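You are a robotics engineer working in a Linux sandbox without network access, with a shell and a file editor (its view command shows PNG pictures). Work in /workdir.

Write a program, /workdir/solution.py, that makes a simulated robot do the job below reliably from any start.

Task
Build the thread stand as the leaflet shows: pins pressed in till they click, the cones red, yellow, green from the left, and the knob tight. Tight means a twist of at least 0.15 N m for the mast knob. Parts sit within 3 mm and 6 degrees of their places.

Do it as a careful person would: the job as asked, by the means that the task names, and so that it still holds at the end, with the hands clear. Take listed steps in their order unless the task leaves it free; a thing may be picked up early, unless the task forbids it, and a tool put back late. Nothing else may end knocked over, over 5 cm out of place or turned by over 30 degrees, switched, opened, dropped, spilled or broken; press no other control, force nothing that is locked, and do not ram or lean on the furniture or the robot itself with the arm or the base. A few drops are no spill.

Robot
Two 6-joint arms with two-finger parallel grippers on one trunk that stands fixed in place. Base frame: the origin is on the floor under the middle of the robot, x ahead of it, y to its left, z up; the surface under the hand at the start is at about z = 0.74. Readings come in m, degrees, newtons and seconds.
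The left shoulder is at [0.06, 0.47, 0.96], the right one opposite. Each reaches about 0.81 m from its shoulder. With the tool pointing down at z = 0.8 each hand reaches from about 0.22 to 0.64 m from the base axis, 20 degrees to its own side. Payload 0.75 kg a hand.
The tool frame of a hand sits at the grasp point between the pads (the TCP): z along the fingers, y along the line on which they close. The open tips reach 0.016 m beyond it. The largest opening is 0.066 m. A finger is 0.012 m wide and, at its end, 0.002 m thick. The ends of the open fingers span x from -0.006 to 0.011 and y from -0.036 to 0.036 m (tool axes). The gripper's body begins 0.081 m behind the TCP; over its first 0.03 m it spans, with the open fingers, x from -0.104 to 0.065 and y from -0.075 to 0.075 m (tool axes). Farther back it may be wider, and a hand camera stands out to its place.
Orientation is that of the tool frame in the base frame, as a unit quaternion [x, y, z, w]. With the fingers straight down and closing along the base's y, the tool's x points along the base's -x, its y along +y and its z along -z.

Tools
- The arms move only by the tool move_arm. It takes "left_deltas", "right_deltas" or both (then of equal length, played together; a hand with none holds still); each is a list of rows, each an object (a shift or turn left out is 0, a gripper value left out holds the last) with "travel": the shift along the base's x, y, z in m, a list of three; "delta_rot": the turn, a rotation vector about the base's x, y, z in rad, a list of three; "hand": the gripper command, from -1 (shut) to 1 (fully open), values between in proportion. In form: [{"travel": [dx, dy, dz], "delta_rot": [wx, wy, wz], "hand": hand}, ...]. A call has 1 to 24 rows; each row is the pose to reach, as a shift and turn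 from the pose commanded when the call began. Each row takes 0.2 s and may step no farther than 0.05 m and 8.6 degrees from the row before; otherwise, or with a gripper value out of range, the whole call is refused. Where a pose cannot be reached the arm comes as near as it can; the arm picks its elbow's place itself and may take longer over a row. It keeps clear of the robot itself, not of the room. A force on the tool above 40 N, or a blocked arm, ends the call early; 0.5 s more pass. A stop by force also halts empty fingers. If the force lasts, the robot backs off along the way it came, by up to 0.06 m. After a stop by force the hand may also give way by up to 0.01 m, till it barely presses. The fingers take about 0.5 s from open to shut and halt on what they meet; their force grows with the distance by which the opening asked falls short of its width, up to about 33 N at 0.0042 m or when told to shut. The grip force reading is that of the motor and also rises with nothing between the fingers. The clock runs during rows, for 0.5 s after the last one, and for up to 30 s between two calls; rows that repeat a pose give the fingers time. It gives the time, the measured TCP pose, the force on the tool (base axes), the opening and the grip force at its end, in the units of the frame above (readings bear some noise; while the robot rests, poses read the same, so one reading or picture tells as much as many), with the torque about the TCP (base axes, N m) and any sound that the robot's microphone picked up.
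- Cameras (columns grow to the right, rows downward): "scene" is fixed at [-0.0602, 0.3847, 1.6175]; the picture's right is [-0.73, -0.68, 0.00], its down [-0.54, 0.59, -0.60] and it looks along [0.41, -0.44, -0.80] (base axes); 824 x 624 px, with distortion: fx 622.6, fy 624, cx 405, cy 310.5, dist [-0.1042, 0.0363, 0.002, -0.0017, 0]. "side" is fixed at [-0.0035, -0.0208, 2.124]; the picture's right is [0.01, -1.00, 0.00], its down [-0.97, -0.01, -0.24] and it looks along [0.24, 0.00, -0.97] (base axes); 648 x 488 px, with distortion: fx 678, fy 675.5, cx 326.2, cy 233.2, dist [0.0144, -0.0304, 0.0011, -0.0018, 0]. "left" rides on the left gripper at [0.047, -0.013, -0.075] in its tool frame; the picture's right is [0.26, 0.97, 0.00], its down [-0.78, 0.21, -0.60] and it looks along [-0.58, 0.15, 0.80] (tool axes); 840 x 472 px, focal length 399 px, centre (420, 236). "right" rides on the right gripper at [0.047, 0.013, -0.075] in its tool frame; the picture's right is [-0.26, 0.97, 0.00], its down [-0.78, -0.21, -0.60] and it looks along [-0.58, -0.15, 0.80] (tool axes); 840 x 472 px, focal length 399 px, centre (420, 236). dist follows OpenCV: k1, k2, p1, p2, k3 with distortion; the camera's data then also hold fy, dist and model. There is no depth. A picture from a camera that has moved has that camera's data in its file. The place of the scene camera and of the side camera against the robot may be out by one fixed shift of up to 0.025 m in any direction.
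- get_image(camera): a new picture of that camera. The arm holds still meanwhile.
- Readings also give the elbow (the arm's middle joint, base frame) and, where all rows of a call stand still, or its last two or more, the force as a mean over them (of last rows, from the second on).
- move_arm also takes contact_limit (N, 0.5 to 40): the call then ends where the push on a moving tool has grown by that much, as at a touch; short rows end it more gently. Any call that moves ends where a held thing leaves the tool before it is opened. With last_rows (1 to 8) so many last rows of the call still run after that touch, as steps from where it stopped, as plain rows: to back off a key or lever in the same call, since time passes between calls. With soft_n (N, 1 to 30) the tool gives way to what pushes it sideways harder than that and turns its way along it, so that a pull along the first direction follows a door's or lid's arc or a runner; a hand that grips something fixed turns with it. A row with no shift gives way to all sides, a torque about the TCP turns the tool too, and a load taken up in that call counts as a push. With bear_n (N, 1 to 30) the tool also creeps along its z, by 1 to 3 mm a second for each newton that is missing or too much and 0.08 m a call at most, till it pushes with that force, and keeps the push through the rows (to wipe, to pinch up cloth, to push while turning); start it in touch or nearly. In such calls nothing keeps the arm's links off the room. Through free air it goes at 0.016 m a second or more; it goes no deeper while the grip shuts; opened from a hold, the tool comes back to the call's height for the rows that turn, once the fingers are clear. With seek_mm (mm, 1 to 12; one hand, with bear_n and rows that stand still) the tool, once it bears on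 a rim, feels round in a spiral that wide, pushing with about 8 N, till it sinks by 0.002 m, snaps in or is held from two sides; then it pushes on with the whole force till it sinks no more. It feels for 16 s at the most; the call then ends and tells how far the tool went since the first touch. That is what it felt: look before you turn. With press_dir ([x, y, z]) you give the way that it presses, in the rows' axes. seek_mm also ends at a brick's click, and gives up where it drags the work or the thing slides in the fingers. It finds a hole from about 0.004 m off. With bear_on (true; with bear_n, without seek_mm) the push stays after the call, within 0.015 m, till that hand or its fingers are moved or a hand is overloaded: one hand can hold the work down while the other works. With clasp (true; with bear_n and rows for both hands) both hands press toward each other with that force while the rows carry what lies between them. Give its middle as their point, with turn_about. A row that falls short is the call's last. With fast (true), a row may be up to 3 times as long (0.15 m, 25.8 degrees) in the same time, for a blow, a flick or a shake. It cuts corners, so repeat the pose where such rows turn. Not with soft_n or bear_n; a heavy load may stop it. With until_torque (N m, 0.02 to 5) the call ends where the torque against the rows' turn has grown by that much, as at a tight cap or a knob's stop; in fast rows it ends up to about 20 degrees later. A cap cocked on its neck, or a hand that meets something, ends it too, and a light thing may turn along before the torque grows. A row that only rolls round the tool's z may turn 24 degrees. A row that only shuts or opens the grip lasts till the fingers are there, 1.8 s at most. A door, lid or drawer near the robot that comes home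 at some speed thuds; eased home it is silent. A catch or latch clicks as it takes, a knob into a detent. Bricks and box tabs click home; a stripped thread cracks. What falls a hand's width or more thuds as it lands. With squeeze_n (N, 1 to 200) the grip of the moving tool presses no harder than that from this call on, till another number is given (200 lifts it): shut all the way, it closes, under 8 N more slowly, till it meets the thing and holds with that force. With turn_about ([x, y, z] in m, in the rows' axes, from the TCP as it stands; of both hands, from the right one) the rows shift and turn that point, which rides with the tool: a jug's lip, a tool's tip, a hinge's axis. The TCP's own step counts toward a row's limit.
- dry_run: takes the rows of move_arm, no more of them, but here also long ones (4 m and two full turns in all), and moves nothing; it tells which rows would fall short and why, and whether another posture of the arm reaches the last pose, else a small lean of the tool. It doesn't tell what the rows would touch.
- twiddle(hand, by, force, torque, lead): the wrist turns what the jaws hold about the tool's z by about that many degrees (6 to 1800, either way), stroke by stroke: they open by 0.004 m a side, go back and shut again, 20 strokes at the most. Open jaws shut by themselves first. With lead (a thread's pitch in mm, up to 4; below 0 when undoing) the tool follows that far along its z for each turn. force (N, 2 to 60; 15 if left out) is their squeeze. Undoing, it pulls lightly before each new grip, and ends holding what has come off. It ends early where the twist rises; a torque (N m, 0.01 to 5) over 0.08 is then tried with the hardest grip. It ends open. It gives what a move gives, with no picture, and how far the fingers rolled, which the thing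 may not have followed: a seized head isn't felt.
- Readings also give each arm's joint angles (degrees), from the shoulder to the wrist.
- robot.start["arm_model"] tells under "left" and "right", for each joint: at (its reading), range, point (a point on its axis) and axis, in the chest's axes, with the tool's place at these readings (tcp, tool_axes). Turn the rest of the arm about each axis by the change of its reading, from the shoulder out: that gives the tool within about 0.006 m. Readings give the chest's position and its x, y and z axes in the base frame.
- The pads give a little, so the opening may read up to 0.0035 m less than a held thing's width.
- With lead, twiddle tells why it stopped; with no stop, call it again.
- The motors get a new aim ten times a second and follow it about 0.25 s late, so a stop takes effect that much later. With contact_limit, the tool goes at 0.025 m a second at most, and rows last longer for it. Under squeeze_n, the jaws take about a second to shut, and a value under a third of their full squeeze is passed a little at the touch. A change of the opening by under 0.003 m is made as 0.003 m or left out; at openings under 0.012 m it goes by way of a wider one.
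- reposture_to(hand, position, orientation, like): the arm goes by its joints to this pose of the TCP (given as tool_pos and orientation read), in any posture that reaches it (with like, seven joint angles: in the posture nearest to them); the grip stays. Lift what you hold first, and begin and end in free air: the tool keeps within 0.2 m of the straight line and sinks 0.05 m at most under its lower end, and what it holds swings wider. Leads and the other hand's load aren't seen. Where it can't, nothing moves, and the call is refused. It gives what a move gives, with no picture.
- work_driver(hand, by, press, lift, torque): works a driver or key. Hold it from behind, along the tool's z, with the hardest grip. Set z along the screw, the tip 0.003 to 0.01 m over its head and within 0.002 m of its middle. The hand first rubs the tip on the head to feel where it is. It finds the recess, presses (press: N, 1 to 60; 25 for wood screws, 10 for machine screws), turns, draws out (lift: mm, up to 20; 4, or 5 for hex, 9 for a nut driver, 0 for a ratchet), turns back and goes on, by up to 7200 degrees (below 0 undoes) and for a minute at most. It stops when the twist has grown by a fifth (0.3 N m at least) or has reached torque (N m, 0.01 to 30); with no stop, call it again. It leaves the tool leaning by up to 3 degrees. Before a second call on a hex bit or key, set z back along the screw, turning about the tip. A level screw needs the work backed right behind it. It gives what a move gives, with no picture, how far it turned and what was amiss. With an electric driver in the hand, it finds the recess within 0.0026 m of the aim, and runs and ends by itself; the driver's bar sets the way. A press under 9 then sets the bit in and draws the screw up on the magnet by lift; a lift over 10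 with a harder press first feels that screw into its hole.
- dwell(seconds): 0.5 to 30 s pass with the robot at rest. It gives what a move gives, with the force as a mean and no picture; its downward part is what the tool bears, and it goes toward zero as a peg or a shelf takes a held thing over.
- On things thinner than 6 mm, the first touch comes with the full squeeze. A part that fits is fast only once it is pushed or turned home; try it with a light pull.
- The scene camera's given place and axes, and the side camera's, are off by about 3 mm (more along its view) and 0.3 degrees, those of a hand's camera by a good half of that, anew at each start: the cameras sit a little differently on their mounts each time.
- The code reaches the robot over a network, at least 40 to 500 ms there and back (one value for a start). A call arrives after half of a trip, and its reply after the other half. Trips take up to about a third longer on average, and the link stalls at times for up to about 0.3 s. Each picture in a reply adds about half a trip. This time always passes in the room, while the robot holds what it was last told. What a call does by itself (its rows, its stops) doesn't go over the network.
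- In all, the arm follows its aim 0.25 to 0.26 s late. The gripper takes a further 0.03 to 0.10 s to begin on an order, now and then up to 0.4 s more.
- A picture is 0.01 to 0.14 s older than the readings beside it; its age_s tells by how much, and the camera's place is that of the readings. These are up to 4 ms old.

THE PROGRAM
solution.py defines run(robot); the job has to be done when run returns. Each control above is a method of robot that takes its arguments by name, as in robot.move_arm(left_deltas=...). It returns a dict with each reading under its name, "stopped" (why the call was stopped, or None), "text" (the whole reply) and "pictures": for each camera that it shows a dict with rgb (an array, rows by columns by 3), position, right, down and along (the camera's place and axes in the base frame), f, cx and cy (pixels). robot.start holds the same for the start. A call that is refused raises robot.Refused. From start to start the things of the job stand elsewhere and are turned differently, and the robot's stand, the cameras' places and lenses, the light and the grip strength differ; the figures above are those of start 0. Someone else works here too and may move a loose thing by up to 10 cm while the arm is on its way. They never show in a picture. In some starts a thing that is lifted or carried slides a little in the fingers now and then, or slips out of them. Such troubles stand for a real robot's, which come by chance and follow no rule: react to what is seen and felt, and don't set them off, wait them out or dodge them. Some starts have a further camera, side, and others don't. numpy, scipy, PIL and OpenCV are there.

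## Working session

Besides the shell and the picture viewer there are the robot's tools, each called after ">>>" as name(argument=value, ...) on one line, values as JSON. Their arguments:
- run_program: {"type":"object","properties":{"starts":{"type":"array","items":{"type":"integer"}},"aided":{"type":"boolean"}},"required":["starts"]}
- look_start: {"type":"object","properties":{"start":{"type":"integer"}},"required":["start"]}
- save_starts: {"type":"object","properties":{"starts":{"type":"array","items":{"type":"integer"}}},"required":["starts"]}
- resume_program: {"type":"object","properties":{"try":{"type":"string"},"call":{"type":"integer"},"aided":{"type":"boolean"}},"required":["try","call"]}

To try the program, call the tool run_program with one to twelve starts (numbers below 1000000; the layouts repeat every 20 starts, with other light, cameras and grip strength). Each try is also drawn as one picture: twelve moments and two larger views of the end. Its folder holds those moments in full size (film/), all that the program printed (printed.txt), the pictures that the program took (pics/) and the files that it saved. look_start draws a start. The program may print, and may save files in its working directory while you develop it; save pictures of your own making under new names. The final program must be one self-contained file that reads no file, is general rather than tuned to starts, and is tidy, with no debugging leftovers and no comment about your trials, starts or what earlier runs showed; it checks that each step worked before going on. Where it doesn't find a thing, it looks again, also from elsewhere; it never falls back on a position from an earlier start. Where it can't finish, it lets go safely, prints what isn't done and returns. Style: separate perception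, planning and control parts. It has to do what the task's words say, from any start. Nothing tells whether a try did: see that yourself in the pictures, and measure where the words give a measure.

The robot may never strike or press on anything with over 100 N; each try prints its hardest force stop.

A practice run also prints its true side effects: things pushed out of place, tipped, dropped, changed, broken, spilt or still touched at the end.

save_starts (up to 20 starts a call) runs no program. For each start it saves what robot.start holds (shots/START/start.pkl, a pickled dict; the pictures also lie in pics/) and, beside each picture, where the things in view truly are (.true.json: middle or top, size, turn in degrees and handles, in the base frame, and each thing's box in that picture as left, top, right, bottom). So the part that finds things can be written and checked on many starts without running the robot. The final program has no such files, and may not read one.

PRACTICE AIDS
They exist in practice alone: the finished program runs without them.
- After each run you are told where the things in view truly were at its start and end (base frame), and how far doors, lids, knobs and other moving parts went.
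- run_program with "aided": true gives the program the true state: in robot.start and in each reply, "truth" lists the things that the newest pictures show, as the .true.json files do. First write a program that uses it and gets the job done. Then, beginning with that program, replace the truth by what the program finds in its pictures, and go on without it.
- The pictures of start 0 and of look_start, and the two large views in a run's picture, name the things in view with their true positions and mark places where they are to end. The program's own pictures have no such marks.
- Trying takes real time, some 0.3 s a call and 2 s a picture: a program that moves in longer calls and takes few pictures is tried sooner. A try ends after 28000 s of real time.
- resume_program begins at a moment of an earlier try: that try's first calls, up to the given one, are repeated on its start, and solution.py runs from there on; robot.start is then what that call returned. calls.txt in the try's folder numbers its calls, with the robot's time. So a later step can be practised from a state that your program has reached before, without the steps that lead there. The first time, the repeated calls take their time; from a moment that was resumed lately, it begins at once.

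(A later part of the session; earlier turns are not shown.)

```bash
cd /workdir; cat src/30_calibration.py src/50_control.py
```

```text
# ==================================================================================================
# Arm model and calibration
# ==================================================================================================

JOINTS = [0, 1, 3, 4, 5, 6]               # the robot lists a seventh joint that does not move
SIDES = {"left": 1, "right": -1}


class Chain:
    """The kinematics of one arm in the robot's base frame; at zero angles it points straight up."""

    def __init__(self, start, name):
        model = start["arm_model"][name]
        chest = np.array(start["chest position"])
        self.points = np.array(model["point"])[JOINTS] + chest
        self.axes = unit(np.array(model["axis"])[JOINTS])
        self.tool = pose(model["tcp"] + chest,
                         Rotation.from_matrix(np.transpose(model["tool_axes"])).as_matrix())
        tool, axes, points = self.frames(-np.radians(model["at"])[JOINTS])
        points[:, 1], points[3:, 0] = points[0, 1], points[2, 0]          # takes out the rounding
        self.axes, self.points = np.round(axes), points
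        self.tool = pose([*points[5, :2], tool[2, 3]], np.round(tool[:3, :3]))

    def frames(self, q):
        """The tool's pose, and each joint's axis and a point on it."""
        rotation, shift = np.eye(3), np.zeros(3)
        axes, points = np.empty((6, 3)), np.empty((6, 3))
        for i in range(6):
            axes[i], points[i] = rotation @ self.axes[i], rotation @ self.points[i] + shift
            rotation = rotation @ turn(self.axes[i] * q[i])
            shift = points[i] - rotation @ self.points[i]
        return pose(shift, rotation) @ self.tool, axes, points

    def forward(self, q):
        return self.frames(q)[0]

    def slope(self, q, point=(0, 0, 0)):
        """The twist of a point on the tool for a unit turn of each joint, in columns."""
        tool, axes, points = self.frames(q)
        return np.hstack([np.cross(axes, carry(tool, point) - points), axes]).T

    def solve(self, target):
        """The joint angles for a tool pose, with the elbow up and the wrist bent down, or None."""
        shoulder, elbow, wrist = self.points[[1, 2, 4]]
        moved = target @ inverse(self.tool)
        reach = carry(moved, wrist) - shoulder
        upper, fore = norm(elbow - shoulder), norm(wrist - elbow)
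        cosine = (reach @ reach - upper ** 2 - fore ** 2) / (2 * upper * fore)
        if abs(cosine) >= 1:
            return None
        bend, crook = np.arccos(cosine), np.arctan2(*(elbow - shoulder)[[0, 2]])
        bearing = np.arctan2(reach[1], reach[0])
        pitch = np.arctan2(norm(reach[:2]), reach[2]) - np.arctan2(fore * np.sin(bend), upper + fore * cosine)
        r = turn(-Y * (pitch + bend)) @ turn(-Z * bearing) @ moved[:3, :3]
        q = [bearing, pitch - crook, bend + crook, np.arctan2(r[1, 2], r[0, 2]),
             np.arccos(np.clip(r[2, 2], -1, 1)), np.arctan2(r[2, 1], -r[2, 0])]
        return q * np.sign(self.axes.sum(1))

    def weight_torques(self, q):
        """Roughly the torque of the arm's own weight about each joint, in N m."""
        tool, axes, points = self.frames(q)
        masses = [(8, 1, (points[1] + points[2]) / 2), (6, 2, (points[2] + points[4]) / 2),
                  (9, 5, carry(tool, [-0.015, 0, -0.11]))]
        return sum(np.cross(at - points, -weight * Z) * (np.arange(6) <= joint)[:, None] * axes
                   for weight, joint, at in masses).sum(1)


Sighting = namedtuple("Sighting", "name q torques read seen information")


class Calibration:
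    """Learns from the hand cameras how the arms' readings relate to true poses in the stand frame.

    The unknowns are a twist of the stand and, for each arm, its joints' offsets, their give under
    the arm's weight, a twist of its foot and one of its camera's mount.
    """

    ARM_SPREAD = np.r_[np.full(6, 2.5 * DEG), np.full(6, 0.1 * DEG), np.full(3, 2 * MM), np.full(3, 0.1 * DEG)]
    SLOP = spread(0.3, 0.06)              # what the model leaves unexplained at any one pose

    def __init__(self, chains, mounts, stand):
        self.chains, self.first_mounts, self.first_stand = chains, mounts, stand
        self.slots = {name: slice(6 + 24 * i, 30 + 24 * i) for i, name in enumerate(SIDES)}
        self.prior = block_diag(np.linalg.inv(spread([20, 20, 2], [0.1, 0.1, 2])),
                                *[block_diag(np.diag(self.ARM_SPREAD ** -2), mounts[name].information)
                                  for name in SIDES])
        self.state = np.zeros(len(self.prior))
        self.covariance = np.linalg.inv(self.prior)
        self.sightings = []

    def frame(self, name):
        """Takes an arm's own coordinates to the stand frame."""
        foot = self.chains[name].points[0]
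        twist = self.state[self.slots[name]][12:18]
        return inverse(nudged(self.first_stand, self.state[:6])) @ shifted(swung(pose(), foot, twist[3:]), twist[:3])

    def mount(self, name):
        """The pose of a hand's camera in its tool frame."""
        return nudged(self.first_mounts[name].pose, self.state[self.slots[name]][18:])

    def bend(self, name, torques):
        """How far the true joint angles lie from the read ones."""
        arm = self.state[self.slots[name]]
        return arm[:6] + arm[6:12] * torques

    def predict(self, name, q, read, torques):
        """The true pose of a hand's camera from the tool's read pose, and its slope by the unknowns."""
        chain, frame = self.chains[name], self.frame(name)
        tool, axes, points = chain.frames(q + self.bend(name, torques))
        tool = frame @ tool @ inverse(chain.forward(q)) @ read
        camera = tool @ self.mount(name)
        axes, points = axes @ frame[:3, :3].T, carry(frame, points)
        joints = np.hstack([np.cross(axes, camera[:3, 3] - points), axes]).T
        slope = np.zeros((6, len(self.state)))
        slope[:, :6] = -lever(camera[:3, 3])
        slope[:, self.slots[name]] = np.hstack([joints, joints * torques, lever(camera[:3, 3] - points[0]),
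                                                np.kron(np.eye(2), tool[:3, :3])])
        return camera, slope

    def camera(self, name, q, view=None):
        """The expected pose of a hand's camera, at a posture or for a picture, and its covariance."""
        chain = self.chains[name]
        read = chain.forward(q) if view is None else view.read_pose @ inverse(camera_mount(SIDES[name]))
        camera, slope = self.predict(name, q, read, chain.weight_torques(q))
        return camera, slope @ self.covariance @ slope.T + self.SLOP

    def add(self, name, q, view, fit):
        """Takes in a measured camera pose and solves anew for all the unknowns."""
        information = np.linalg.inv(np.linalg.inv(fit.information + 1e-3 * np.eye(6)) + self.SLOP)
        self.sightings.append(Sighting(name, q, self.chains[name].weight_torques(q),
                                       view.read_pose @ inverse(camera_mount(SIDES[name])), fit.pose, information))
        for _ in range(3 if len(self.sightings) < 16 else 1):
            normal, pull = self.prior, -self.prior @ self.state
            for s in self.sightings:
                camera, slope = self.predict(s.name, s.q, s.read, s.torques)
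                miss = gap(s.seen, camera)
                trust = 1 if s is self.sightings[-1] else 1 / (1 + miss @ s.information @ miss / 40)
                normal = normal + trust * slope.T @ s.information @ slope
                pull = pull + trust * slope.T @ s.information @ miss
            self.covariance = np.linalg.inv(normal)
            self.state = self.state + self.covariance @ pull


# ==================================================================================================
# Control
# ==================================================================================================

CLICKS = ("snap", "click")


class Link:
    """Makes the calls to the robot, and keeps its latest readings and the sounds that it heard."""

    def __init__(self, robot):
        self.robot, self.reading, self.sounds = robot, robot.start, []

    def ask(self, tool, **arguments):
        try:
            reply = getattr(self.robot, tool)(**arguments)
        except self.robot.Refused as refusal:
            raise Setback(f"the robot refused a call: {refusal}") from refusal
        if reply.get("heard"):
            self.sounds.append(reply["heard"])
        return reply

    def call(self, tool, **arguments):
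        self.reading = self.ask(tool, **arguments)
        return self.reading

    def picture(self, camera):
        return self.ask("get_image", camera=camera)["pictures"][camera]

    def heard(self, *words):
        return any(word in sound for sound in self.sounds for word in words)


class Hand:
    """Moves one arm. Its joints trail their commands by a play that depends on the way they last
    turned, so the commands lead by as much, and what is left is taken out by the readings."""

    PLAY = np.radians([0.14, 0.35, 0.22, 0.21, 0.17, 0.18])
    PLAY_BY_LOAD = np.radians([0, 0.07, 0.03, 0, 0, 0])   # these three for each N m
    SAG_BY_LOAD = np.radians([0, 0.16, 0.1, 0, 0, 0])
    GIVE = np.radians([1.2, 0.22, 0.25, 5.5, 1.5, 5.5])
    GRID = np.stack(np.meshgrid(*[np.linspace(-1, 1, 13)] * 3), -1).reshape(-1, 3)

    def __init__(self, link, arm):
        self.link, self.arm, self.name, self.chain = link, arm, arm.name, arm.chain
        self.aim = self.command(self.q, 0)                # the standing command to the joints
        self.load, self.hold = None, None                 # the part in the fingers, and its pose in the tool frame
        self.grasp = None

    @property
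    def q(self):
        """The joint angles, refined by the tool's place, which is read more finely."""
        q = np.radians(self.link.reading[f"{self.name}_joint angles"])[JOINTS]
        slope = self.chain.slope(q)[:3]
        miss = self.link.reading[f"{self.name}_tool_pos"] - self.chain.forward(q)[:3, 3]
        return q + slope.T @ np.linalg.solve(slope @ slope.T + 0.03 * np.eye(3), miss)

    @property
    def tool(self):
        return self.arm.tool(self.q)

    @property
    def opening(self):
        return self.link.reading[f"{self.name}_width"]

    @property
    def force(self):
        """How hard the tool seems to bear down, in newtons; friction in the joints adds to it."""
        reading = self.link.reading
        return reading.get(f"{self.name}_mean force", reading[f"{self.name}_wrist_force"])[2]

    def grips(self, grasp):
        return -5 * MM < self.opening - grasp.width < 5 * MM

    def points(self):
        """Points all over the gripper and its load, in the tool frame."""
        solids = placed(self.load.kind.solids, self.hold) if self.load else []
        return np.vstack([gripper_points(self.opening)] + [surface_points(solid, 12 * MM) for solid in solids])

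    def miss(self, goal, point):
        """The shift that a point of the tool still has to make to lie as it does at a tool pose."""
        return carry(goal, point) - carry(self.tool, point)

    def height(self, goal, point):
        return -self.miss(goal, point)[2]

    def slope(self, point):
        return np.kron(np.eye(2), self.arm.calibration.frame(self.name)[:3, :3]) @ self.chain.slope(self.q, point)

    def play(self, q):
        return self.PLAY + self.PLAY_BY_LOAD * np.abs(self.chain.weight_torques(q))

    def command(self, q, way):
        """The command that holds a posture after the joints have turned forward (1) or back (-1)."""
        return q + self.play(q) * way - self.SAG_BY_LOAD * self.chain.weight_torques(q)

    def send(self, poses, **options):
        """Plays the rows from one commanded pose through some more, and waits on the last."""
        steps = poses[:1]
        for start, end in zip(poses, poses[1:]):
            twist = gap(end, start)
            pieces = int(1 + max(norm(twist[:3]) / 0.048, norm(twist[3:]) / (8.4 * DEG)))
            steps += [nudged(start, twist * (i + 1) / pieces) for i in range(pieces)]
        steps.append(steps[-1])
        for first in range(1, len(steps), 24):
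            twists = [gap(t, steps[first - 1]) for t in steps[first:first + 24]]
            rows = [{"travel": twist[:3].tolist(), "delta_rot": twist[3:].tolist()} for twist in twists]
            stopped = self.link.call("move_arm", **{f"{self.name}_deltas": rows}, **options)["stopped"]
            if stopped:
                self.aim = self.command(self.q, 0)
                raise Stopped(f"the {self.name} arm {stopped}")

    def aim_at(self, commands, **options):
        self.send([self.chain.forward(command) for command in [self.aim, *commands]], **options)
        self.aim = commands[-1]

    def set_fingers(self, opening, squeeze=200):
        row = {"hand": float(np.clip(2 * opening / FULL_OPENING - 1, -1, 1))}
        self.link.call("move_arm", **{f"{self.name}_deltas": [row, row]}, squeeze_n=squeeze)

    # ---- through free air ----

    def timed(self, path, step):
        """Resamples a joint path into rows of about `step`, with a gentle start and end."""
        tools = [self.chain.forward(q) for q in path]
        twists = np.array([gap(b, a) for a, b in zip(tools, tools[1:])])
        lengths = np.maximum(np.linalg.norm(twists[:, :3], axis=1), 0.28 * np.linalg.norm(twists[:, 3:], axis=1))
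        run = np.r_[0, np.cumsum(lengths + 1e-9)]
        count = int(np.ceil(run[-1] / step + (2 if run[-1] > step else 0)))
        pace = np.cumsum([min(i + 1, count - i, 3) for i in range(count)])
        return np.array([np.interp(run[-1] * pace / pace[-1], run, angles) for angles in np.transpose(path)]).T

    def move(self, path, step=30 * MM, **options):
        """Runs through a joint path from the present posture."""
        if path is None:
            raise Setback(f"the {self.name} arm has no way to its goal")
        last, way, commands = self.q, np.zeros(6), []
        for q in self.timed([last, *path], step):
            way, last = np.where(np.abs(q - last) > 0.01 * DEG, np.sign(q - last), way), q
            commands.append(self.command(q, way))
        self.aim_at(commands, **options)
        self.aim = self.aim + np.abs(way) * (self.q - last)

    def glide(self, goal, step=12 * MM, **options):
        """Moves the tool along a straight line."""
        self.move(straight_path(self.arm, self.tool, goal), step, **options)

    def back_off(self, distance=65 * MM):
        """Draws the tool back, or else up, as far as the arm has room to."""
        for share, way in product((1, 0.7, 0.4), [Z] if self.load else [-self.tool[:3, 2], Z]):
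            path = straight_path(self.arm, self.tool, shifted(self.tool, share * distance * way))
            if path is not None:
                return self.move(path, 12 * MM)

    # ---- by small steps ----

    def shift(self, shift):
        """Shifts the command without turning it."""
        self.aim = self.aim + np.linalg.solve(self.slope(TIP), np.r_[shift, 0, 0, 0])
        self.send([pose(), pose(shift @ self.arm.calibration.frame(self.name)[:3, :3])])

    def steer(self, goal, point, push=None):
        """One small step of a point of the tool toward its goal.

        The robot follows turns only coarsely, so the command is just shifted, by as much as takes
        up the play of the joints concerned. With `push` the tool may be in touch, and the step is
        planned for bearing down with so many newtons.
        """
        q, slope, want = self.q, self.slope(point), self.miss(goal, point)
        follow, give, play = np.linalg.inv(slope)[:, :3], self.GIVE * slope[2], self.play(q)
        lead, shift = self.aim - self.command(q, 0) + give * (push or 0), want
        for span in np.array([9, 2.4, 0.6]) * MM:
            shifts = shift + span * self.GRID
            leads = lead + shifts @ follow.T
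            turns = leads - np.clip(leads, -play, play)
            errors = np.c_[(turns @ slope[:3].T - want) * [1, 1, 0.4], 0.04 * turns, 0.06 * (shifts - want)]
            best = np.argmin((errors ** 2).sum(1))
            shift = shifts[best]
        self.shift(shift)
        turned = self.q - q
        short = turns[best] - turned
        if push is not None:
            short -= give * (slope[2] @ short) / (slope[2] @ give)
        self.aim = self.aim - 0.6 * short
        if push is None:
            self.aim = np.where(np.abs(turned) > 0.15 * DEG, self.command(self.q, np.sign(turned)), self.aim)

    def approach(self, goal, point, way=Z, tolerance=0.7 * MM):
        """Brings a point of the tool to its goal with a run-up from the side `way`."""
        across = unit(np.cross(Z, carry(goal, point) - self.arm.shoulder))
        for tries in range(4):
            self.glide(shifted(goal, 19 * MM * way + 3 * MM * across), 8 * MM)
            self.glide(shifted(goal, 9 * MM * way + 1 * MM * across), 5 * MM)
            for distance, aside in ((5, 0.4), (2.3, 0), (0, 0)):
                self.steer(shifted(goal, (distance * way + aside * across) * MM), point)
            if norm(np.cross(self.miss(goal, point), way)) < tolerance * (1 + tries / 3):
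                return

    # ---- in touch ----

    def softness(self, point):
        """How far the command has to sink for each newton of push."""
        slope = self.slope(point)[2]
        return slope @ (self.GIVE * slope)

    def push(self, point, more):
        """Bears down harder, by leading each joint as far as it will give."""
        self.aim_at([self.aim - self.GIVE * self.slope(point)[2] * more])

    def lower(self, goal, point, floor, force=7, step=2 * MM, axis=Z):
        """Lowers a point of the tool along an axis through its goal, to the height `floor` over
        that or till it bears on something with about `force`. Returns the height that it came to."""
        height, push, softness, free = self.height(goal, point), 0, self.softness(point), min(self.force, 3)
        for _ in range(60):
            borne, aside = self.force - free, norm(self.miss(shifted(goal, height * axis), point))
            if height < floor or (push > 0 and borne > force) or push > 1.6 * force:
                break
            if push == 0 or (push < 2 and borne < 2.5 and aside > 0.7 * MM):
                asked = min(step, height - floor + MM)
                self.steer(shifted(goal, (height - asked) * axis), point, 0)
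            elif push < 3 and borne < 6:
                asked = 2.2 * MM
                self.shift(-asked * axis)
            else:
                asked = force / 4 * softness
                self.push(point, force / 4)
            sunk = height - self.height(goal, point)
            dbg("      lower %.1f" % push, -self.miss(goal, point) / MM, self.force, tload(self))  # DEBUG
            height, push = height - sunk, 0 if sunk > asked / 2 else push + (asked - sunk) / softness
        return height

    def press(self, goal, point, force):
        """Presses harder by steps, keeping a point of the tool over its goal, till something
        clicks or the force reads that high."""
        for _ in range(36):
            if self.force > force or self.link.heard(*CLICKS):
                break
            slope, aside = self.slope(point)[:3], self.miss(goal, point) * [1, 1, 0]
            more = np.interp(norm(aside), [MM, 3 * MM], [2.5, 0.5])
            self.shift(0.8 * aside - more * slope @ (self.GIVE * slope[2]))
            dbg("      press", -self.miss(goal, point) / MM, self.force, self.link.sounds, tpin(self.link.reading))  # DEBUG

    def ease(self):
        """Takes the push off the tool."""
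        self.aim_at([self.command(self.q, 0)])
```

```bash
cd /workdir; cat src/40_planning.py
```

```text
# ==================================================================================================
# Planning: postures, clear paths and places to look from
# ==================================================================================================

DOWN = np.diag([-1.0, 1.0, -1.0])


def attitude(bearing, tilt):
    """The tool's rotation with the fingers leaning by `tilt` from straight down toward `bearing`."""
    return turn(Z * bearing) @ turn(-Y * tilt) @ DOWN


def tool_at(point, rotation, tool_point):
    """The tool pose that brings a point of the tool frame to a point in the room."""
    return pose(point - rotation @ tool_point, rotation)


def clearance(points, solids):
    """The least distance between some points and some solids, up to as much as is of interest."""
    least, across = 25 * MM, np.transpose(points).copy()
    for solid in solids:
        reach = np.abs(solid.pose[:3, :3]) @ solid.half + max(least, 0)
        near = np.all([np.abs(row - middle) < half for row, middle, half in zip(across, solid.pose[:3, 3], reach)], 0)
        if near.any():
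            least = min(least, distances(points[near], [solid]).min())
    return least


class Arm:
    """An arm as the planner knows it: read joint angles against true poses in the stand frame."""

    LOWEST = np.radians([-120, -80, 37, -110, 15, -168])
    HIGHEST = np.radians([120, 65, 150, 110, 120, 168])
    SLACK = np.radians([20, 4.5, 10, 30, 5, 6])           # by which a move may pass these on its way

    def __init__(self, name, calibration):
        self.name, self.calibration, self.chain = name, calibration, calibration.chains[name]

    @property
    def shoulder(self):
        return carry(self.calibration.frame(self.name), self.chain.points[1])

    @property
    def mount(self):
        return self.calibration.mount(self.name)

    def bend(self, q):
        return self.calibration.bend(self.name, self.chain.weight_torques(q))

    def tool(self, q):
        return self.calibration.frame(self.name) @ self.chain.forward(q + self.bend(q))

    def joints(self, tool, slack=0.0):
        """The joint angles for a tool pose, or None if they pass the working range and a share of its slack."""
        q = self.chain.solve(inverse(self.calibration.frame(self.name)) @ tool)
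        low, high = self.LOWEST - slack * self.SLACK, self.HIGHEST + slack * self.SLACK
        if q is None or (q < low - 0.2).any() or (q > high + 0.2).any():
            return None
        q = q - self.bend(q)
        return q if ((q > low) & (q < high)).all() else None

    def strain(self, q):
        """Grows from 0 toward 1 for each joint that nears the end of its working range."""
        room = np.minimum(q - self.LOWEST, self.HIGHEST - q) / np.radians([10, 10, 14, 50, 25, 40])
        return (np.maximum(1 - room, 0) ** 2).sum()

    def outward(self, point):
        """The bearing from the shoulder to a point."""
        return np.arctan2(*(point - self.shoulder)[1::-1])


def straight_path(arm, start, goal, pivot=(0, 0, 0)):
    """Joint angles that take a point of the tool along a straight line, or None."""
    start, goal = start @ pose(pivot), goal @ pose(pivot)
    twist = gap(goal, start)
    count = int(2 + norm(twist[:3]) / (8 * MM) + norm(twist[3:]) / (4 * DEG))
    path = [arm.joints(nudged(start, part * twist) @ inverse(pose(pivot)), 1)
            for part in np.linspace(0, 1, count)[1:]]
    return None if any(q is None for q in path) else np.array(path)


def clear_path(arm, start, goal, points, solids, margin=14 * MM):
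    """Joint angles that take the points of a hand from one posture to another past the solids.

    The arm lifts and draws in on the way as far as it has to. Near the two ends the path may be
    as tight as they are themselves.
    """
    def room(q):
        return clearance(carry(arm.tool(q), points), solids)

    parts = np.linspace(0, 1, 25)
    ease = np.clip(np.minimum(parts, 1 - parts) / 0.2, 0, 1)
    allowed = np.where(parts < 0.5, min(room(start), margin), min(room(goal), margin)) - 2 * MM
    allowed = allowed + ease * (margin - allowed)
    for lift, draw in np.radians([(0, 0), (4, 0), (8, 0), (14, 0), (22, 0), (22, 25), (32, 0), (32, 30), (45, 30)]):
        along = np.clip((parts - 0.12) / 0.76, 0, 1) if lift else parts
        detour = np.array([0, -lift - draw, draw, 0, lift, 0])
        path = np.clip(start + np.outer(along, goal - start) + np.outer(ease, detour),
                       arm.LOWEST - arm.SLACK, arm.HIGHEST + arm.SLACK)
        if all(room(q) > least for q, least in zip(path[1:-1], allowed[1:-1])):
            return path
    return None


Vantage = namedtuple("Vantage", "q tool eye")


def vantages(arm, point, distance, points, solids, tilts=(-30, -15, 0, 15, 30, 45)):
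    """Clear postures from which the hand's camera sees a point between the open fingers."""
    camera = arm.mount[:3, 3]
    sight = camera + distance * unit(TIP - camera)
    found = []
    for bearing in arm.outward(point) + np.radians(np.arange(-120, 121, 20)):
        for tilt in np.radians(tilts):
            tool = tool_at(point, attitude(bearing, tilt), sight)
            q = arm.joints(tool)
            if q is not None and clearance(carry(tool, points), solids) > 20 * MM:
                found.append(Vantage(q, tool, carry(tool, camera)))
    return found


# ---- grasps ---------------------------------------------------------------------------------------

PINCH = np.array([3.5, 0, 13]) * MM       # the middle of the patch with which the fingers hold
LIFT = 28 * MM                            # by which a part is first raised straight up
HOVER = 14 * MM                           # over the height at which a part would first touch

# `tool` is the tool's pose in the part's frame, `width` the part's where it is held, `opening`
# that of the fingers on their way to it, and `cost` grows as the grasp gets less sure.
Grasp = namedtuple("Grasp", "tool width opening cost")
Posture = namedtuple("Posture", "cost tool")
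Transfer = namedtuple("Transfer", "cost hand part grasp pick place seat")


class Seat(namedtuple("Seat", "base offset depth repeat swing", defaults=[0])):
    """Where a part is or is to be put: the part that it goes on (or None) and its pose on that, how
    far it is lowered from the first touch, the turn after which it sits the same (0 for any), and
    how far the hand must be free to turn it either way."""

    @property
    def pose(self):
        return self.offset if self.base is None else self.base.pose @ self.offset

    @property
    def place(self):
        return self.pose[:3, 3]

    @property
    def axis(self):
        """The way in which a part is lifted off."""
        return self.base.pose[:3, 2] if self.base else Z

    def turned(self, t, angle):
        return swung(t, self.place, self.pose[:3, 2] * angle)

    def poses(self):
        return [self.turned(self.pose, angle) for angle in np.arange(0, 2 * np.pi - 1e-6, self.repeat or 15 * DEG)]

    def nearest(self, near):
        """The way of sitting here that is nearest to a pose."""
        angle = rotvec(self.pose[:3, :3].T @ near[:3, :3])[2]
        return self.turned(self.pose, angle - wrapped(angle, self.repeat) if self.repeat else angle)

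    def misfit(self, t):
        """By what distance and angle a pose is off."""
        error = gap(t, self.nearest(t))
        return norm(error[:3]), norm(error[3:])

    def tool(self, hand):
        """The tool pose with which a hand's load sits here."""
        return self.nearest(hand.tool @ hand.hold) @ inverse(hand.hold)

    def raised(self, tool):
        return shifted(tool, max(self.depth + HOVER, LIFT) * self.axis)

    def moves(self, tool):
        """The poses that a hand must reach from one in which it holds a part here."""
        swings = [self.turned(tool, sign * self.swing) for sign in (1, -1) if self.swing]
        return [self.raised(tool), backed(tool)] + swings


def grasps(points, tilts, width, room, bearings=(0,), best_tilt=0):
    """Ways to hold a part at some points, of which the first is the surest; lengths in millimetres.

    The fingers hold so shy that their leaning tips do not stand out past the part's foot, nor, if
    they lean far enough to take it lying, past its side.
    """
    def grasp(rank, point, bearing, tilt):
        cosine, sine, overhang = np.cos(tilt * DEG), abs(np.sin(tilt * DEG)), (TIP - PINCH)[2] / MM
        lowest = 1.3 + overhang * cosine + 5 * sine
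        shy = max(1.3 + overhang * sine + 5 * abs(cosine) - width / 2, 0) / sine if abs(tilt) > 35 else 0
        tool = tool_at(np.maximum(point, [-999, -999, lowest]) * MM, attitude(bearing * DEG, tilt * DEG),
                       PINCH + shy * MM * Z)
        cost = 0.15 * rank ** 2 + min(((abs(tilt) - best_tilt) / 25) ** 2, 4.5)
        return Grasp(tool, width * MM, (width + room) * MM, cost)

    return [grasp(rank, point, bearing, sign * tilt) for rank, point in enumerate(points)
            for bearing in bearings for tilt in tilts for sign in ((1, -1) if tilt else (1,))]


LEANING = (0, 8, 15, 22, 30, 38, 45, 52)
LYING, UPENDED = (60, 75, 90), (120, 128, 135, 142)
GRASPS = {name: sorted(options, key=lambda grasp: grasp.cost) for name, options in {
    "pin": grasps([(0, 0, 68), (0, 0, 54)], LEANING + LYING, 12, 14),
    "holder": grasps([(0, 0, 15)], LEANING + LYING + UPENDED, 33, 18),
    "cone": grasps([(0, 0, 78)], LEANING[:-3], 43, 20) + grasps([(0, 0, 62)], LEANING[-3:] + LYING, 46.5, 19),
    "mast": grasps([(0, 0, 150), (0, 0, 165), (0, 0, 135)], (45, 55, 65, 75, 90), 14, 14, best_tilt=50),
    "thread guide": [grasp for side in (1, -1) for grasp in grasps(
        [(0, side * y, 4.5) for y in (16, 23, 30, 38, 46, 54)], LEANING, 24, 14, (90, -90))],
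    "knob": grasps([(0, 0, 10)], LEANING + LYING, 29, 16) + grasps([(0, 0, 8.5)], UPENDED, 29, 16)}.items()}


def backed(tool, distance=65 * MM):
    return tool @ pose(-distance * Z)


def best_posture(arm, tools, moves, opening, solids):
    """Of some tool poses, the one that the arm reaches best and from which it is free to make some moves."""
    reached = []
    for tool in (tool for tool in tools if tool[2, 2] < -0.1):
        ends = [tool, *moves(tool)] if arm.joints(tool) is not None else [tool]
        joints = list(takewhile(lambda q: q is not None, map(arm.joints, ends)))
        if len(joints) == len(ends):
            reached.append((max(map(arm.strain, joints)) + 0.04 * abs(joints[0][5]), ends))
    points, best = gripper_points(opening), Posture(np.inf, None)
    low, high = [s for s in solids if is_low(s)], [s for s in solids if not is_low(s)]
    for strain, (tool, *ends) in sorted(reached, key=lambda option: option[0]):
        if strain > best.cost:
            break
        sweep = np.vstack([carry(tool, points)] + [carry(nudged(tool, gap(end, tool) * part), points)
                                                   for end in ends for part in (0.33, 0.66, 1)])
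        room = clearance(sweep, high)
        cost = strain + 1.5 * max(1 - room / (12 * MM), 0) ** 2
        if room > 3 * MM and cost < best.cost and clearance(sweep, low) > 0.5 * MM:
            best = Posture(cost, tool)
    return best


class Site:
    """A seat among its surroundings, the cost of stopping there, and how the hands reach it."""

    def __init__(self, seat, solids, cost=0):
        self.seat, self.poses, self.solids, self.cost = seat, seat.poses(), solids, cost
        self.postures = {}

    def posture(self, hand, grasp):
        key = hand.name, id(grasp)
        if key not in self.postures:
            self.postures[key] = best_posture(hand.arm, [t @ grasp.tool for t in self.poses], self.seat.moves,
                                              grasp.opening, self.solids)
        return self.postures[key]


def plan_transfer(hands, part, source, target, limit=np.inf):
    """The best way to take a part from one site to another, if one costs less than a limit."""
    best, sites = None, sorted((target, source), key=lambda site: -len(site.postures))
    for grasp, hand in product(GRASPS[part.kind.name], hands):
        cost = grasp.cost + part.failures[hand.name, id(grasp)]
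        for site in sites:
            cost += site.posture(hand, grasp).cost if cost < limit else 0
        if cost < limit:
            limit, best = cost, Transfer(cost, hand, part, grasp, source.posture(hand, grasp).tool,
                                         target.posture(hand, grasp).tool, target.seat)
    return best


def plan_route(hands, part, source, target, limit, stops, relays):
    """The first transfer of the best way from site to site with so many stops at the most.

    Its cost is that of the whole way.
    """
    best = plan_transfer(hands, part, source, target, limit)
    for stop in stops if relays else []:
        left = (best.cost - 0.1 if best else limit) - stop.cost
        last = plan_transfer(hands, part, stop, target, left)
        first = last and plan_route(hands, part, source, stop, left - last.cost, stops, relays - 1)
        if first:
            best = first._replace(cost=first.cost + stop.cost + last.cost)
    return best


def free_sites(part, solids, toward):
    """Sites on the board at which a part may be set down, those nearest to some points first."""
    cell, span = 4 * MM, 28
    x, y = np.meshgrid(np.arange(-0.152, 0.17, cell), np.arange(-0.392, 0.396, cell))
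    places = np.c_[x.ravel(), y.ravel(), np.zeros(x.size)]
    room = distances(places + 5 * MM * Z, [solid for solid in solids if solid is not BOARD])
    free = np.uint8(room > 12 * MM).reshape(x.shape)
    far = np.max([np.linalg.norm(places - point, axis=1) for point in toward], axis=0)
    body = np.vstack([surface_points(solid, cell) for solid in part.kind.solids])
    found = []
    for stance in (stance for stance in stances(part.kind, part.colour) if stance.cost < np.inf):
        oblong = is_oblong(part.kind, stance.pose)
        for yaw in np.radians(np.arange(0, 360 if oblong else 1, 15 if part.kind is GUIDE else 30)):
            turned = pose(rotation=turn(Z * yaw)) @ stance.pose
            cells = np.rint(carry(turned, body)[:, :2] / cell).astype(np.int32) + span
            footprint = cv2.fillConvexPoly(np.zeros((2 * span + 1,) * 2, np.uint8), cv2.convexHull(cells), 1)
            fits = cv2.erode(free, footprint, borderValue=0).ravel() > 0
            for _ in range(4 if oblong else 10):
                if fits.any():
                    at = np.argmin(np.where(fits, far, np.inf))
                    seat = Seat(None, shifted(turned, places[at]), 0, part.kind.repeat)
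                    found.append((stance.cost + far[at], Site(seat, solids, stance.cost)))
                    fits &= np.linalg.norm(places - places[at], axis=1) > 35 * MM
    return [site for _, site in sorted(found, key=lambda option: option[0])]


def swing_range(arm, tool, seat, opening, solids):
    """The angles to which a hand can turn about a seat's axis, anticlockwise and clockwise."""
    def is_free(angle):
        turned = seat.turned(tool, angle)
        q = arm.joints(turned)
        return (q is not None and arm.strain(q) < 1.2
                and clearance(carry(turned, gripper_points(opening)), solids) > 8 * MM)

    return [sign * max([15 * DEG, *takewhile(lambda angle: is_free(sign * angle), np.radians(range(20, 81, 5)))])
            for sign in (1, -1)]
```

```bash
cd /workdir; cat src/70_job.py
```

```text
# ==================================================================================================
# The workplace: where things are, kept up to date by looking
# ==================================================================================================

class Part:
    def __init__(self, kind, colour):
        self.kind, self.colour = kind, colour
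        self.name = f"{colour} {kind.name}" if kind is CONE else kind.name
        self.pose, self.last_pose = None, None            # while its place is not known, and before that
        self.depth = 0                                    # by which it sits in or on something
        self.origin, self.home = None, None               # the seats that it was last taken from and fitted on
        self.failures = Counter()                         # for each hand and grasp

    def lose(self):
        self.pose, self.last_pose = None, self.pose

    @property
    def seat(self):
        return Seat(None, self.pose, self.depth, self.kind.repeat)

    @property
    def place(self):
        return self.pose[:3, 3]

    @property
    def solids(self):
        return [] if self.pose is None else placed(self.kind.solids, self.pose)


class Workplace:
    """Both hands, and what has been learnt about the arms and the things on the board."""

    REST = np.radians([15, -25, 105, 0, 95, 15])
    UNSURVEYED = [box([-0.3, -0.5, 0], [0.3, 0.5, 0.12])]

    def __init__(self, robot):
        self.link = Link(robot)
        chains = {name: Chain(robot.start, name) for name in SIDES}
        mounts = {name: find_mount(View(robot.start["pictures"][name]), side, robot.start[f"{name}_width"])
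                  for name, side in SIDES.items()}
        self.calibration = Calibration(chains, mounts, pose([0.4, 0, BOARD_HEIGHT]))
        self.hands = [Hand(self.link, Arm(name, self.calibration)) for name in SIDES]
        self.parts = ([Part(CONE, colour) for colour in ("red", "yellow", "green")]
                      + [Part(GUIDE, "orange"), Part(MAST, "grey")] + [Part(HOLDER, "white") for _ in HOLES]
                      + [Part(KNOB, "dark")] + [Part(PIN, "grey") for _ in HOLES])
        self.fitted = []

    def loose(self, kind, colour=None):
        return [part for part in self.parts
                if part.kind is kind and colour in (None, part.colour) and part not in self.fitted]

    def other(self, hand):
        return next(other for other in self.hands if other is not hand)

    def fixtures(self):
        return FIXTURES + placed(SURROUNDINGS, self.calibration.frame("left"))

    def things(self, without=None):
        """The solids of all that is on the board or in a hand."""
        for hand in self.hands:
            if hand.load:
                hand.load.pose = hand.tool @ hand.hold
        return self.fixtures() + [s for part in self.parts if part is not without for s in part.solids]

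    def obstacles(self, hand):
        other = self.other(hand)
        unsure = self.UNSURVEYED if any(part.pose is None for part in self.parts) else []
        return self.things(hand.load) + unsure + gripper_solids(other.tool, other.opening)

    def travel(self, hand, q):
        """Takes a hand to a posture, by way of its rest if there is no more direct way."""
        def way(start, goal):
            return clear_path(hand.arm, start, goal, hand.points(), self.obstacles(hand))

        legs = [way(hand.q, q)]
        if legs[0] is None:
            legs = [way(hand.q, self.REST), way(self.REST, q)]
        for leg in legs:
            hand.move(leg, (28 if hand.load else 42) * MM)

    def reach(self, hand, tool):
        q = hand.arm.joints(tool, 0.7)
        if q is None:
            raise Setback(f"the {hand.name} arm cannot reach its goal")
        self.travel(hand, q)

    def rest(self, hand):
        if np.abs(hand.q - self.REST).max() > 8 * DEG:
            self.travel(hand, self.REST)

    # ---- pictures ----

    def snap(self, hand):
        """A picture from a hand, with the camera's expected pose and that pose's covariance."""
        view, other = View(self.link.picture(hand.name)), self.other(hand)
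        view.pose, covariance = self.calibration.camera(hand.name, hand.q, view)
        hide_fingers(view, view.pose @ inverse(hand.arm.mount), hand.opening)
        hide_fingers(view, other.tool, other.opening, 3)
        view.arm_screens = [box(*corners, other.tool) for corners in GRIPPER_BOXES]
        return view, covariance

    def look(self, hand):
        """A picture from a hand; it refines the calibration if it shows enough of the landmarks."""
        view, covariance = self.snap(hand)
        view.screens = view.arm_screens + [s._replace(half=s.half + 2 * MM) for s in self.things()[len(FIXTURES):]]
        fit = find_camera(view, covariance)
        view.is_placed = fit.found > max(0.7 * fit.expected, 30)
        if view.is_placed:
            self.calibration.add(hand.name, hand.q, view, fit)
            view.pose = self.calibration.camera(hand.name, hand.q, view)[0]
        return view

    def screened(self, views, part):
        """Some views, set up so that all but one part hides what lies behind it."""
        for view in views:
            view.screens = view.arm_screens + [s._replace(half=s.half - 0.5 * MM * is_low(s)) for s in self.things(part)]
        return views

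    def vantages(self, hand, point, distance, **options):
        return vantages(hand.arm, point, distance, hand.points(), self.obstacles(hand), **options)

    # ---- the first look round ----

    def find_stand(self):
        """Looks over the bench from high up till the base plate shows, and tells which hand saw it."""
        for y in (0.05, -0.1, 0.2):
            for hand in self.hands:
                self.rest(self.other(hand))
                choice = self.vantages(hand, np.array([0, y * SIDES[hand.name], 0]), 0.33, tilts=(0, 15))
                self.travel(hand, min(choice, key=lambda v: hand.arm.strain(v.q) + norm(v.q[3:6:2]) / 4).q)
                stand = find_plate(self.snap(hand)[0])
                if stand is not None:
                    self.calibration.first_stand = self.calibration.first_stand @ stand
                    return hand
        raise Setback("the base plate is nowhere to be seen")

    def calibrate(self, hand):
        """Looks at the plate from the postures that teach most about the arm's errors."""
        self.rest(self.other(hand))
        choice = [v for distance in (0.24, 0.31) for v in self.vantages(hand, PLATE_TOP * Z, distance)]
        good = 0

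        def merit(v):
            doubt = np.linalg.slogdet(self.calibration.camera(hand.name, v.q)[1])[1] if good else -2 * norm(v.q[3:6:2])
            return doubt - 2 * hand.arm.strain(v.q) - norm(v.q - hand.q) / 2

        for _ in range(14):
            best = max(choice, key=merit)
            choice = [v for v in choice if v is not best]
            self.travel(hand, best.q)
            good += self.look(hand).is_placed
            if good == 5:
                return
        raise Setback(f"the {hand.name} camera cannot make out the base plate")

    def sweep(self, hand, aims, swing):
        """Pictures of some places on the board, taken by turns from a little left and right."""
        self.rest(self.other(hand))
        views = []
        for i, aim in enumerate(aims):
            bearing = hand.arm.outward(aim) + swing * (-1) ** i
            choice = self.vantages(hand, aim, 0.29, tilts=(-15, 0, 15, 30))
            if choice:
                best = min(choice, key=lambda v: hand.arm.strain(v.q) + abs(wrapped(heading(v.tool @ pose(rotation=DOWN)) - bearing))
                           + 2 * lean(v.tool @ pose(rotation=DOWN)))
                self.travel(hand, best.q)
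                views.append(self.look(hand))
        return views

    def identify(self, views, part):
        """The fit of a part among the things in some views that are not accounted for, or None."""
        kind, others = part.kind, [s for other in self.parts if other is not part for s in other.solids]
        body, sure = surface_points(kind.solids[0], 10 * MM), 0.72 if part.last_pose is None else 0.82
        self.screened(views, part)
        fits, guesses = [], []

        def attempts():
            if part.last_pose is not None:
                yield fit_near(views, kind, part.last_pose, spread(2, 2))
            for hole in RACK_HOLES if kind is PIN else []:
                yield fit_resting(views, kind, pose(hole), 2)
            for stance in stances(kind, part.colour):
                spotted = spot(views, kind, stance, 5)
                guesses.extend(spotted[:2])
                yield from (fit_resting(views, kind, guess) for guess in spotted)
            if part.last_pose is not None and max(map(match, fits), default=0) < 0.75:
                yield from (fit_leaning(views, kind, guess) for guess in guesses)

        for fit in attempts():
            if clearance(carry(fit.pose, body), others) > -2 * MM:
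                fits.append(fit)
                if match(fit) > sure:
                    break
        dbg("   identify", part.name, [(round(match(f), 2), round(lean(f.pose) / DEG)) for f in fits]) if len(fits) > 1 else 0  # DEBUG
        return max((fit for fit in fits if match(fit) > 0.64), key=match, default=None)

    def has_gone(self, views, part):
        """Whether some views show the place of a part, but not the part."""
        fit = fit_part(self.screened(views, part), part.kind, part.pose, spread([2, 2, 0.5], 1))
        dbg("   gone?", part.name, fit.found, fit.expected) if fit.found < 0.6 * fit.expected else 0  # DEBUG
        return fit.expected > 40 and fit.found < 0.4 * fit.expected

    def recognise(self, views):
        """Finds in some views the parts whose places are not known, or no longer hold."""
        held = [hand.load for hand in self.hands]
        dump_survey(self, views)  # DEBUG
        for part in self.parts:
            if part.pose is not None and part not in self.fitted + held and self.has_gone(views, part):
                part.lose()
        for part in sorted(self.parts, key=lambda part: part.pose is None):
            fit = self.identify(views, part) if part.pose is None else None
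            if fit:
                moved = part.last_pose is None or norm(gap(fit.pose, part.last_pose)[:3]) > 8 * MM
                part.pose, part.depth = fit.pose, 0 if moved else part.depth
                dbg("   found", part.name, round(match(fit), 2), part.place / MM, lean(fit.pose) / DEG, show(views, part.kind, fit.pose)) if part.last_pose is not None else 0  # DEBUG
            for view, solid in product(views, part.solids):
                view.mask(view.taken, surface_points(solid, 50 * MM), 2)

    def survey(self):
        """Looks over the board, from other sides again if need be, till all parts have been found."""
        aims = [(-0.07, 0.19), (0.08, 0.2), (0.08, 0.33), (-0.07, 0.32)]
        if any(part.last_pose is not None for part in self.parts):
            aims = [(0.08, 0.06), (-0.07, 0.05)] + aims
        for swing in np.radians([20, -45, 70]):
            views = []
            for hand in self.hands:
                side = SIDES[hand.name]
                views += self.sweep(hand, [np.array([x, side * y, 0.02]) for x, y in aims], side * swing)
            self.recognise(views)
            missing = [part.name for part in self.parts if part.pose is None]
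            if not missing:
                return
        raise Setback(f"not found: {', '.join(missing)}")

    def begin(self):
        first = self.find_stand()
        self.calibrate(first)
        self.calibrate(self.other(first))
        self.survey()
```

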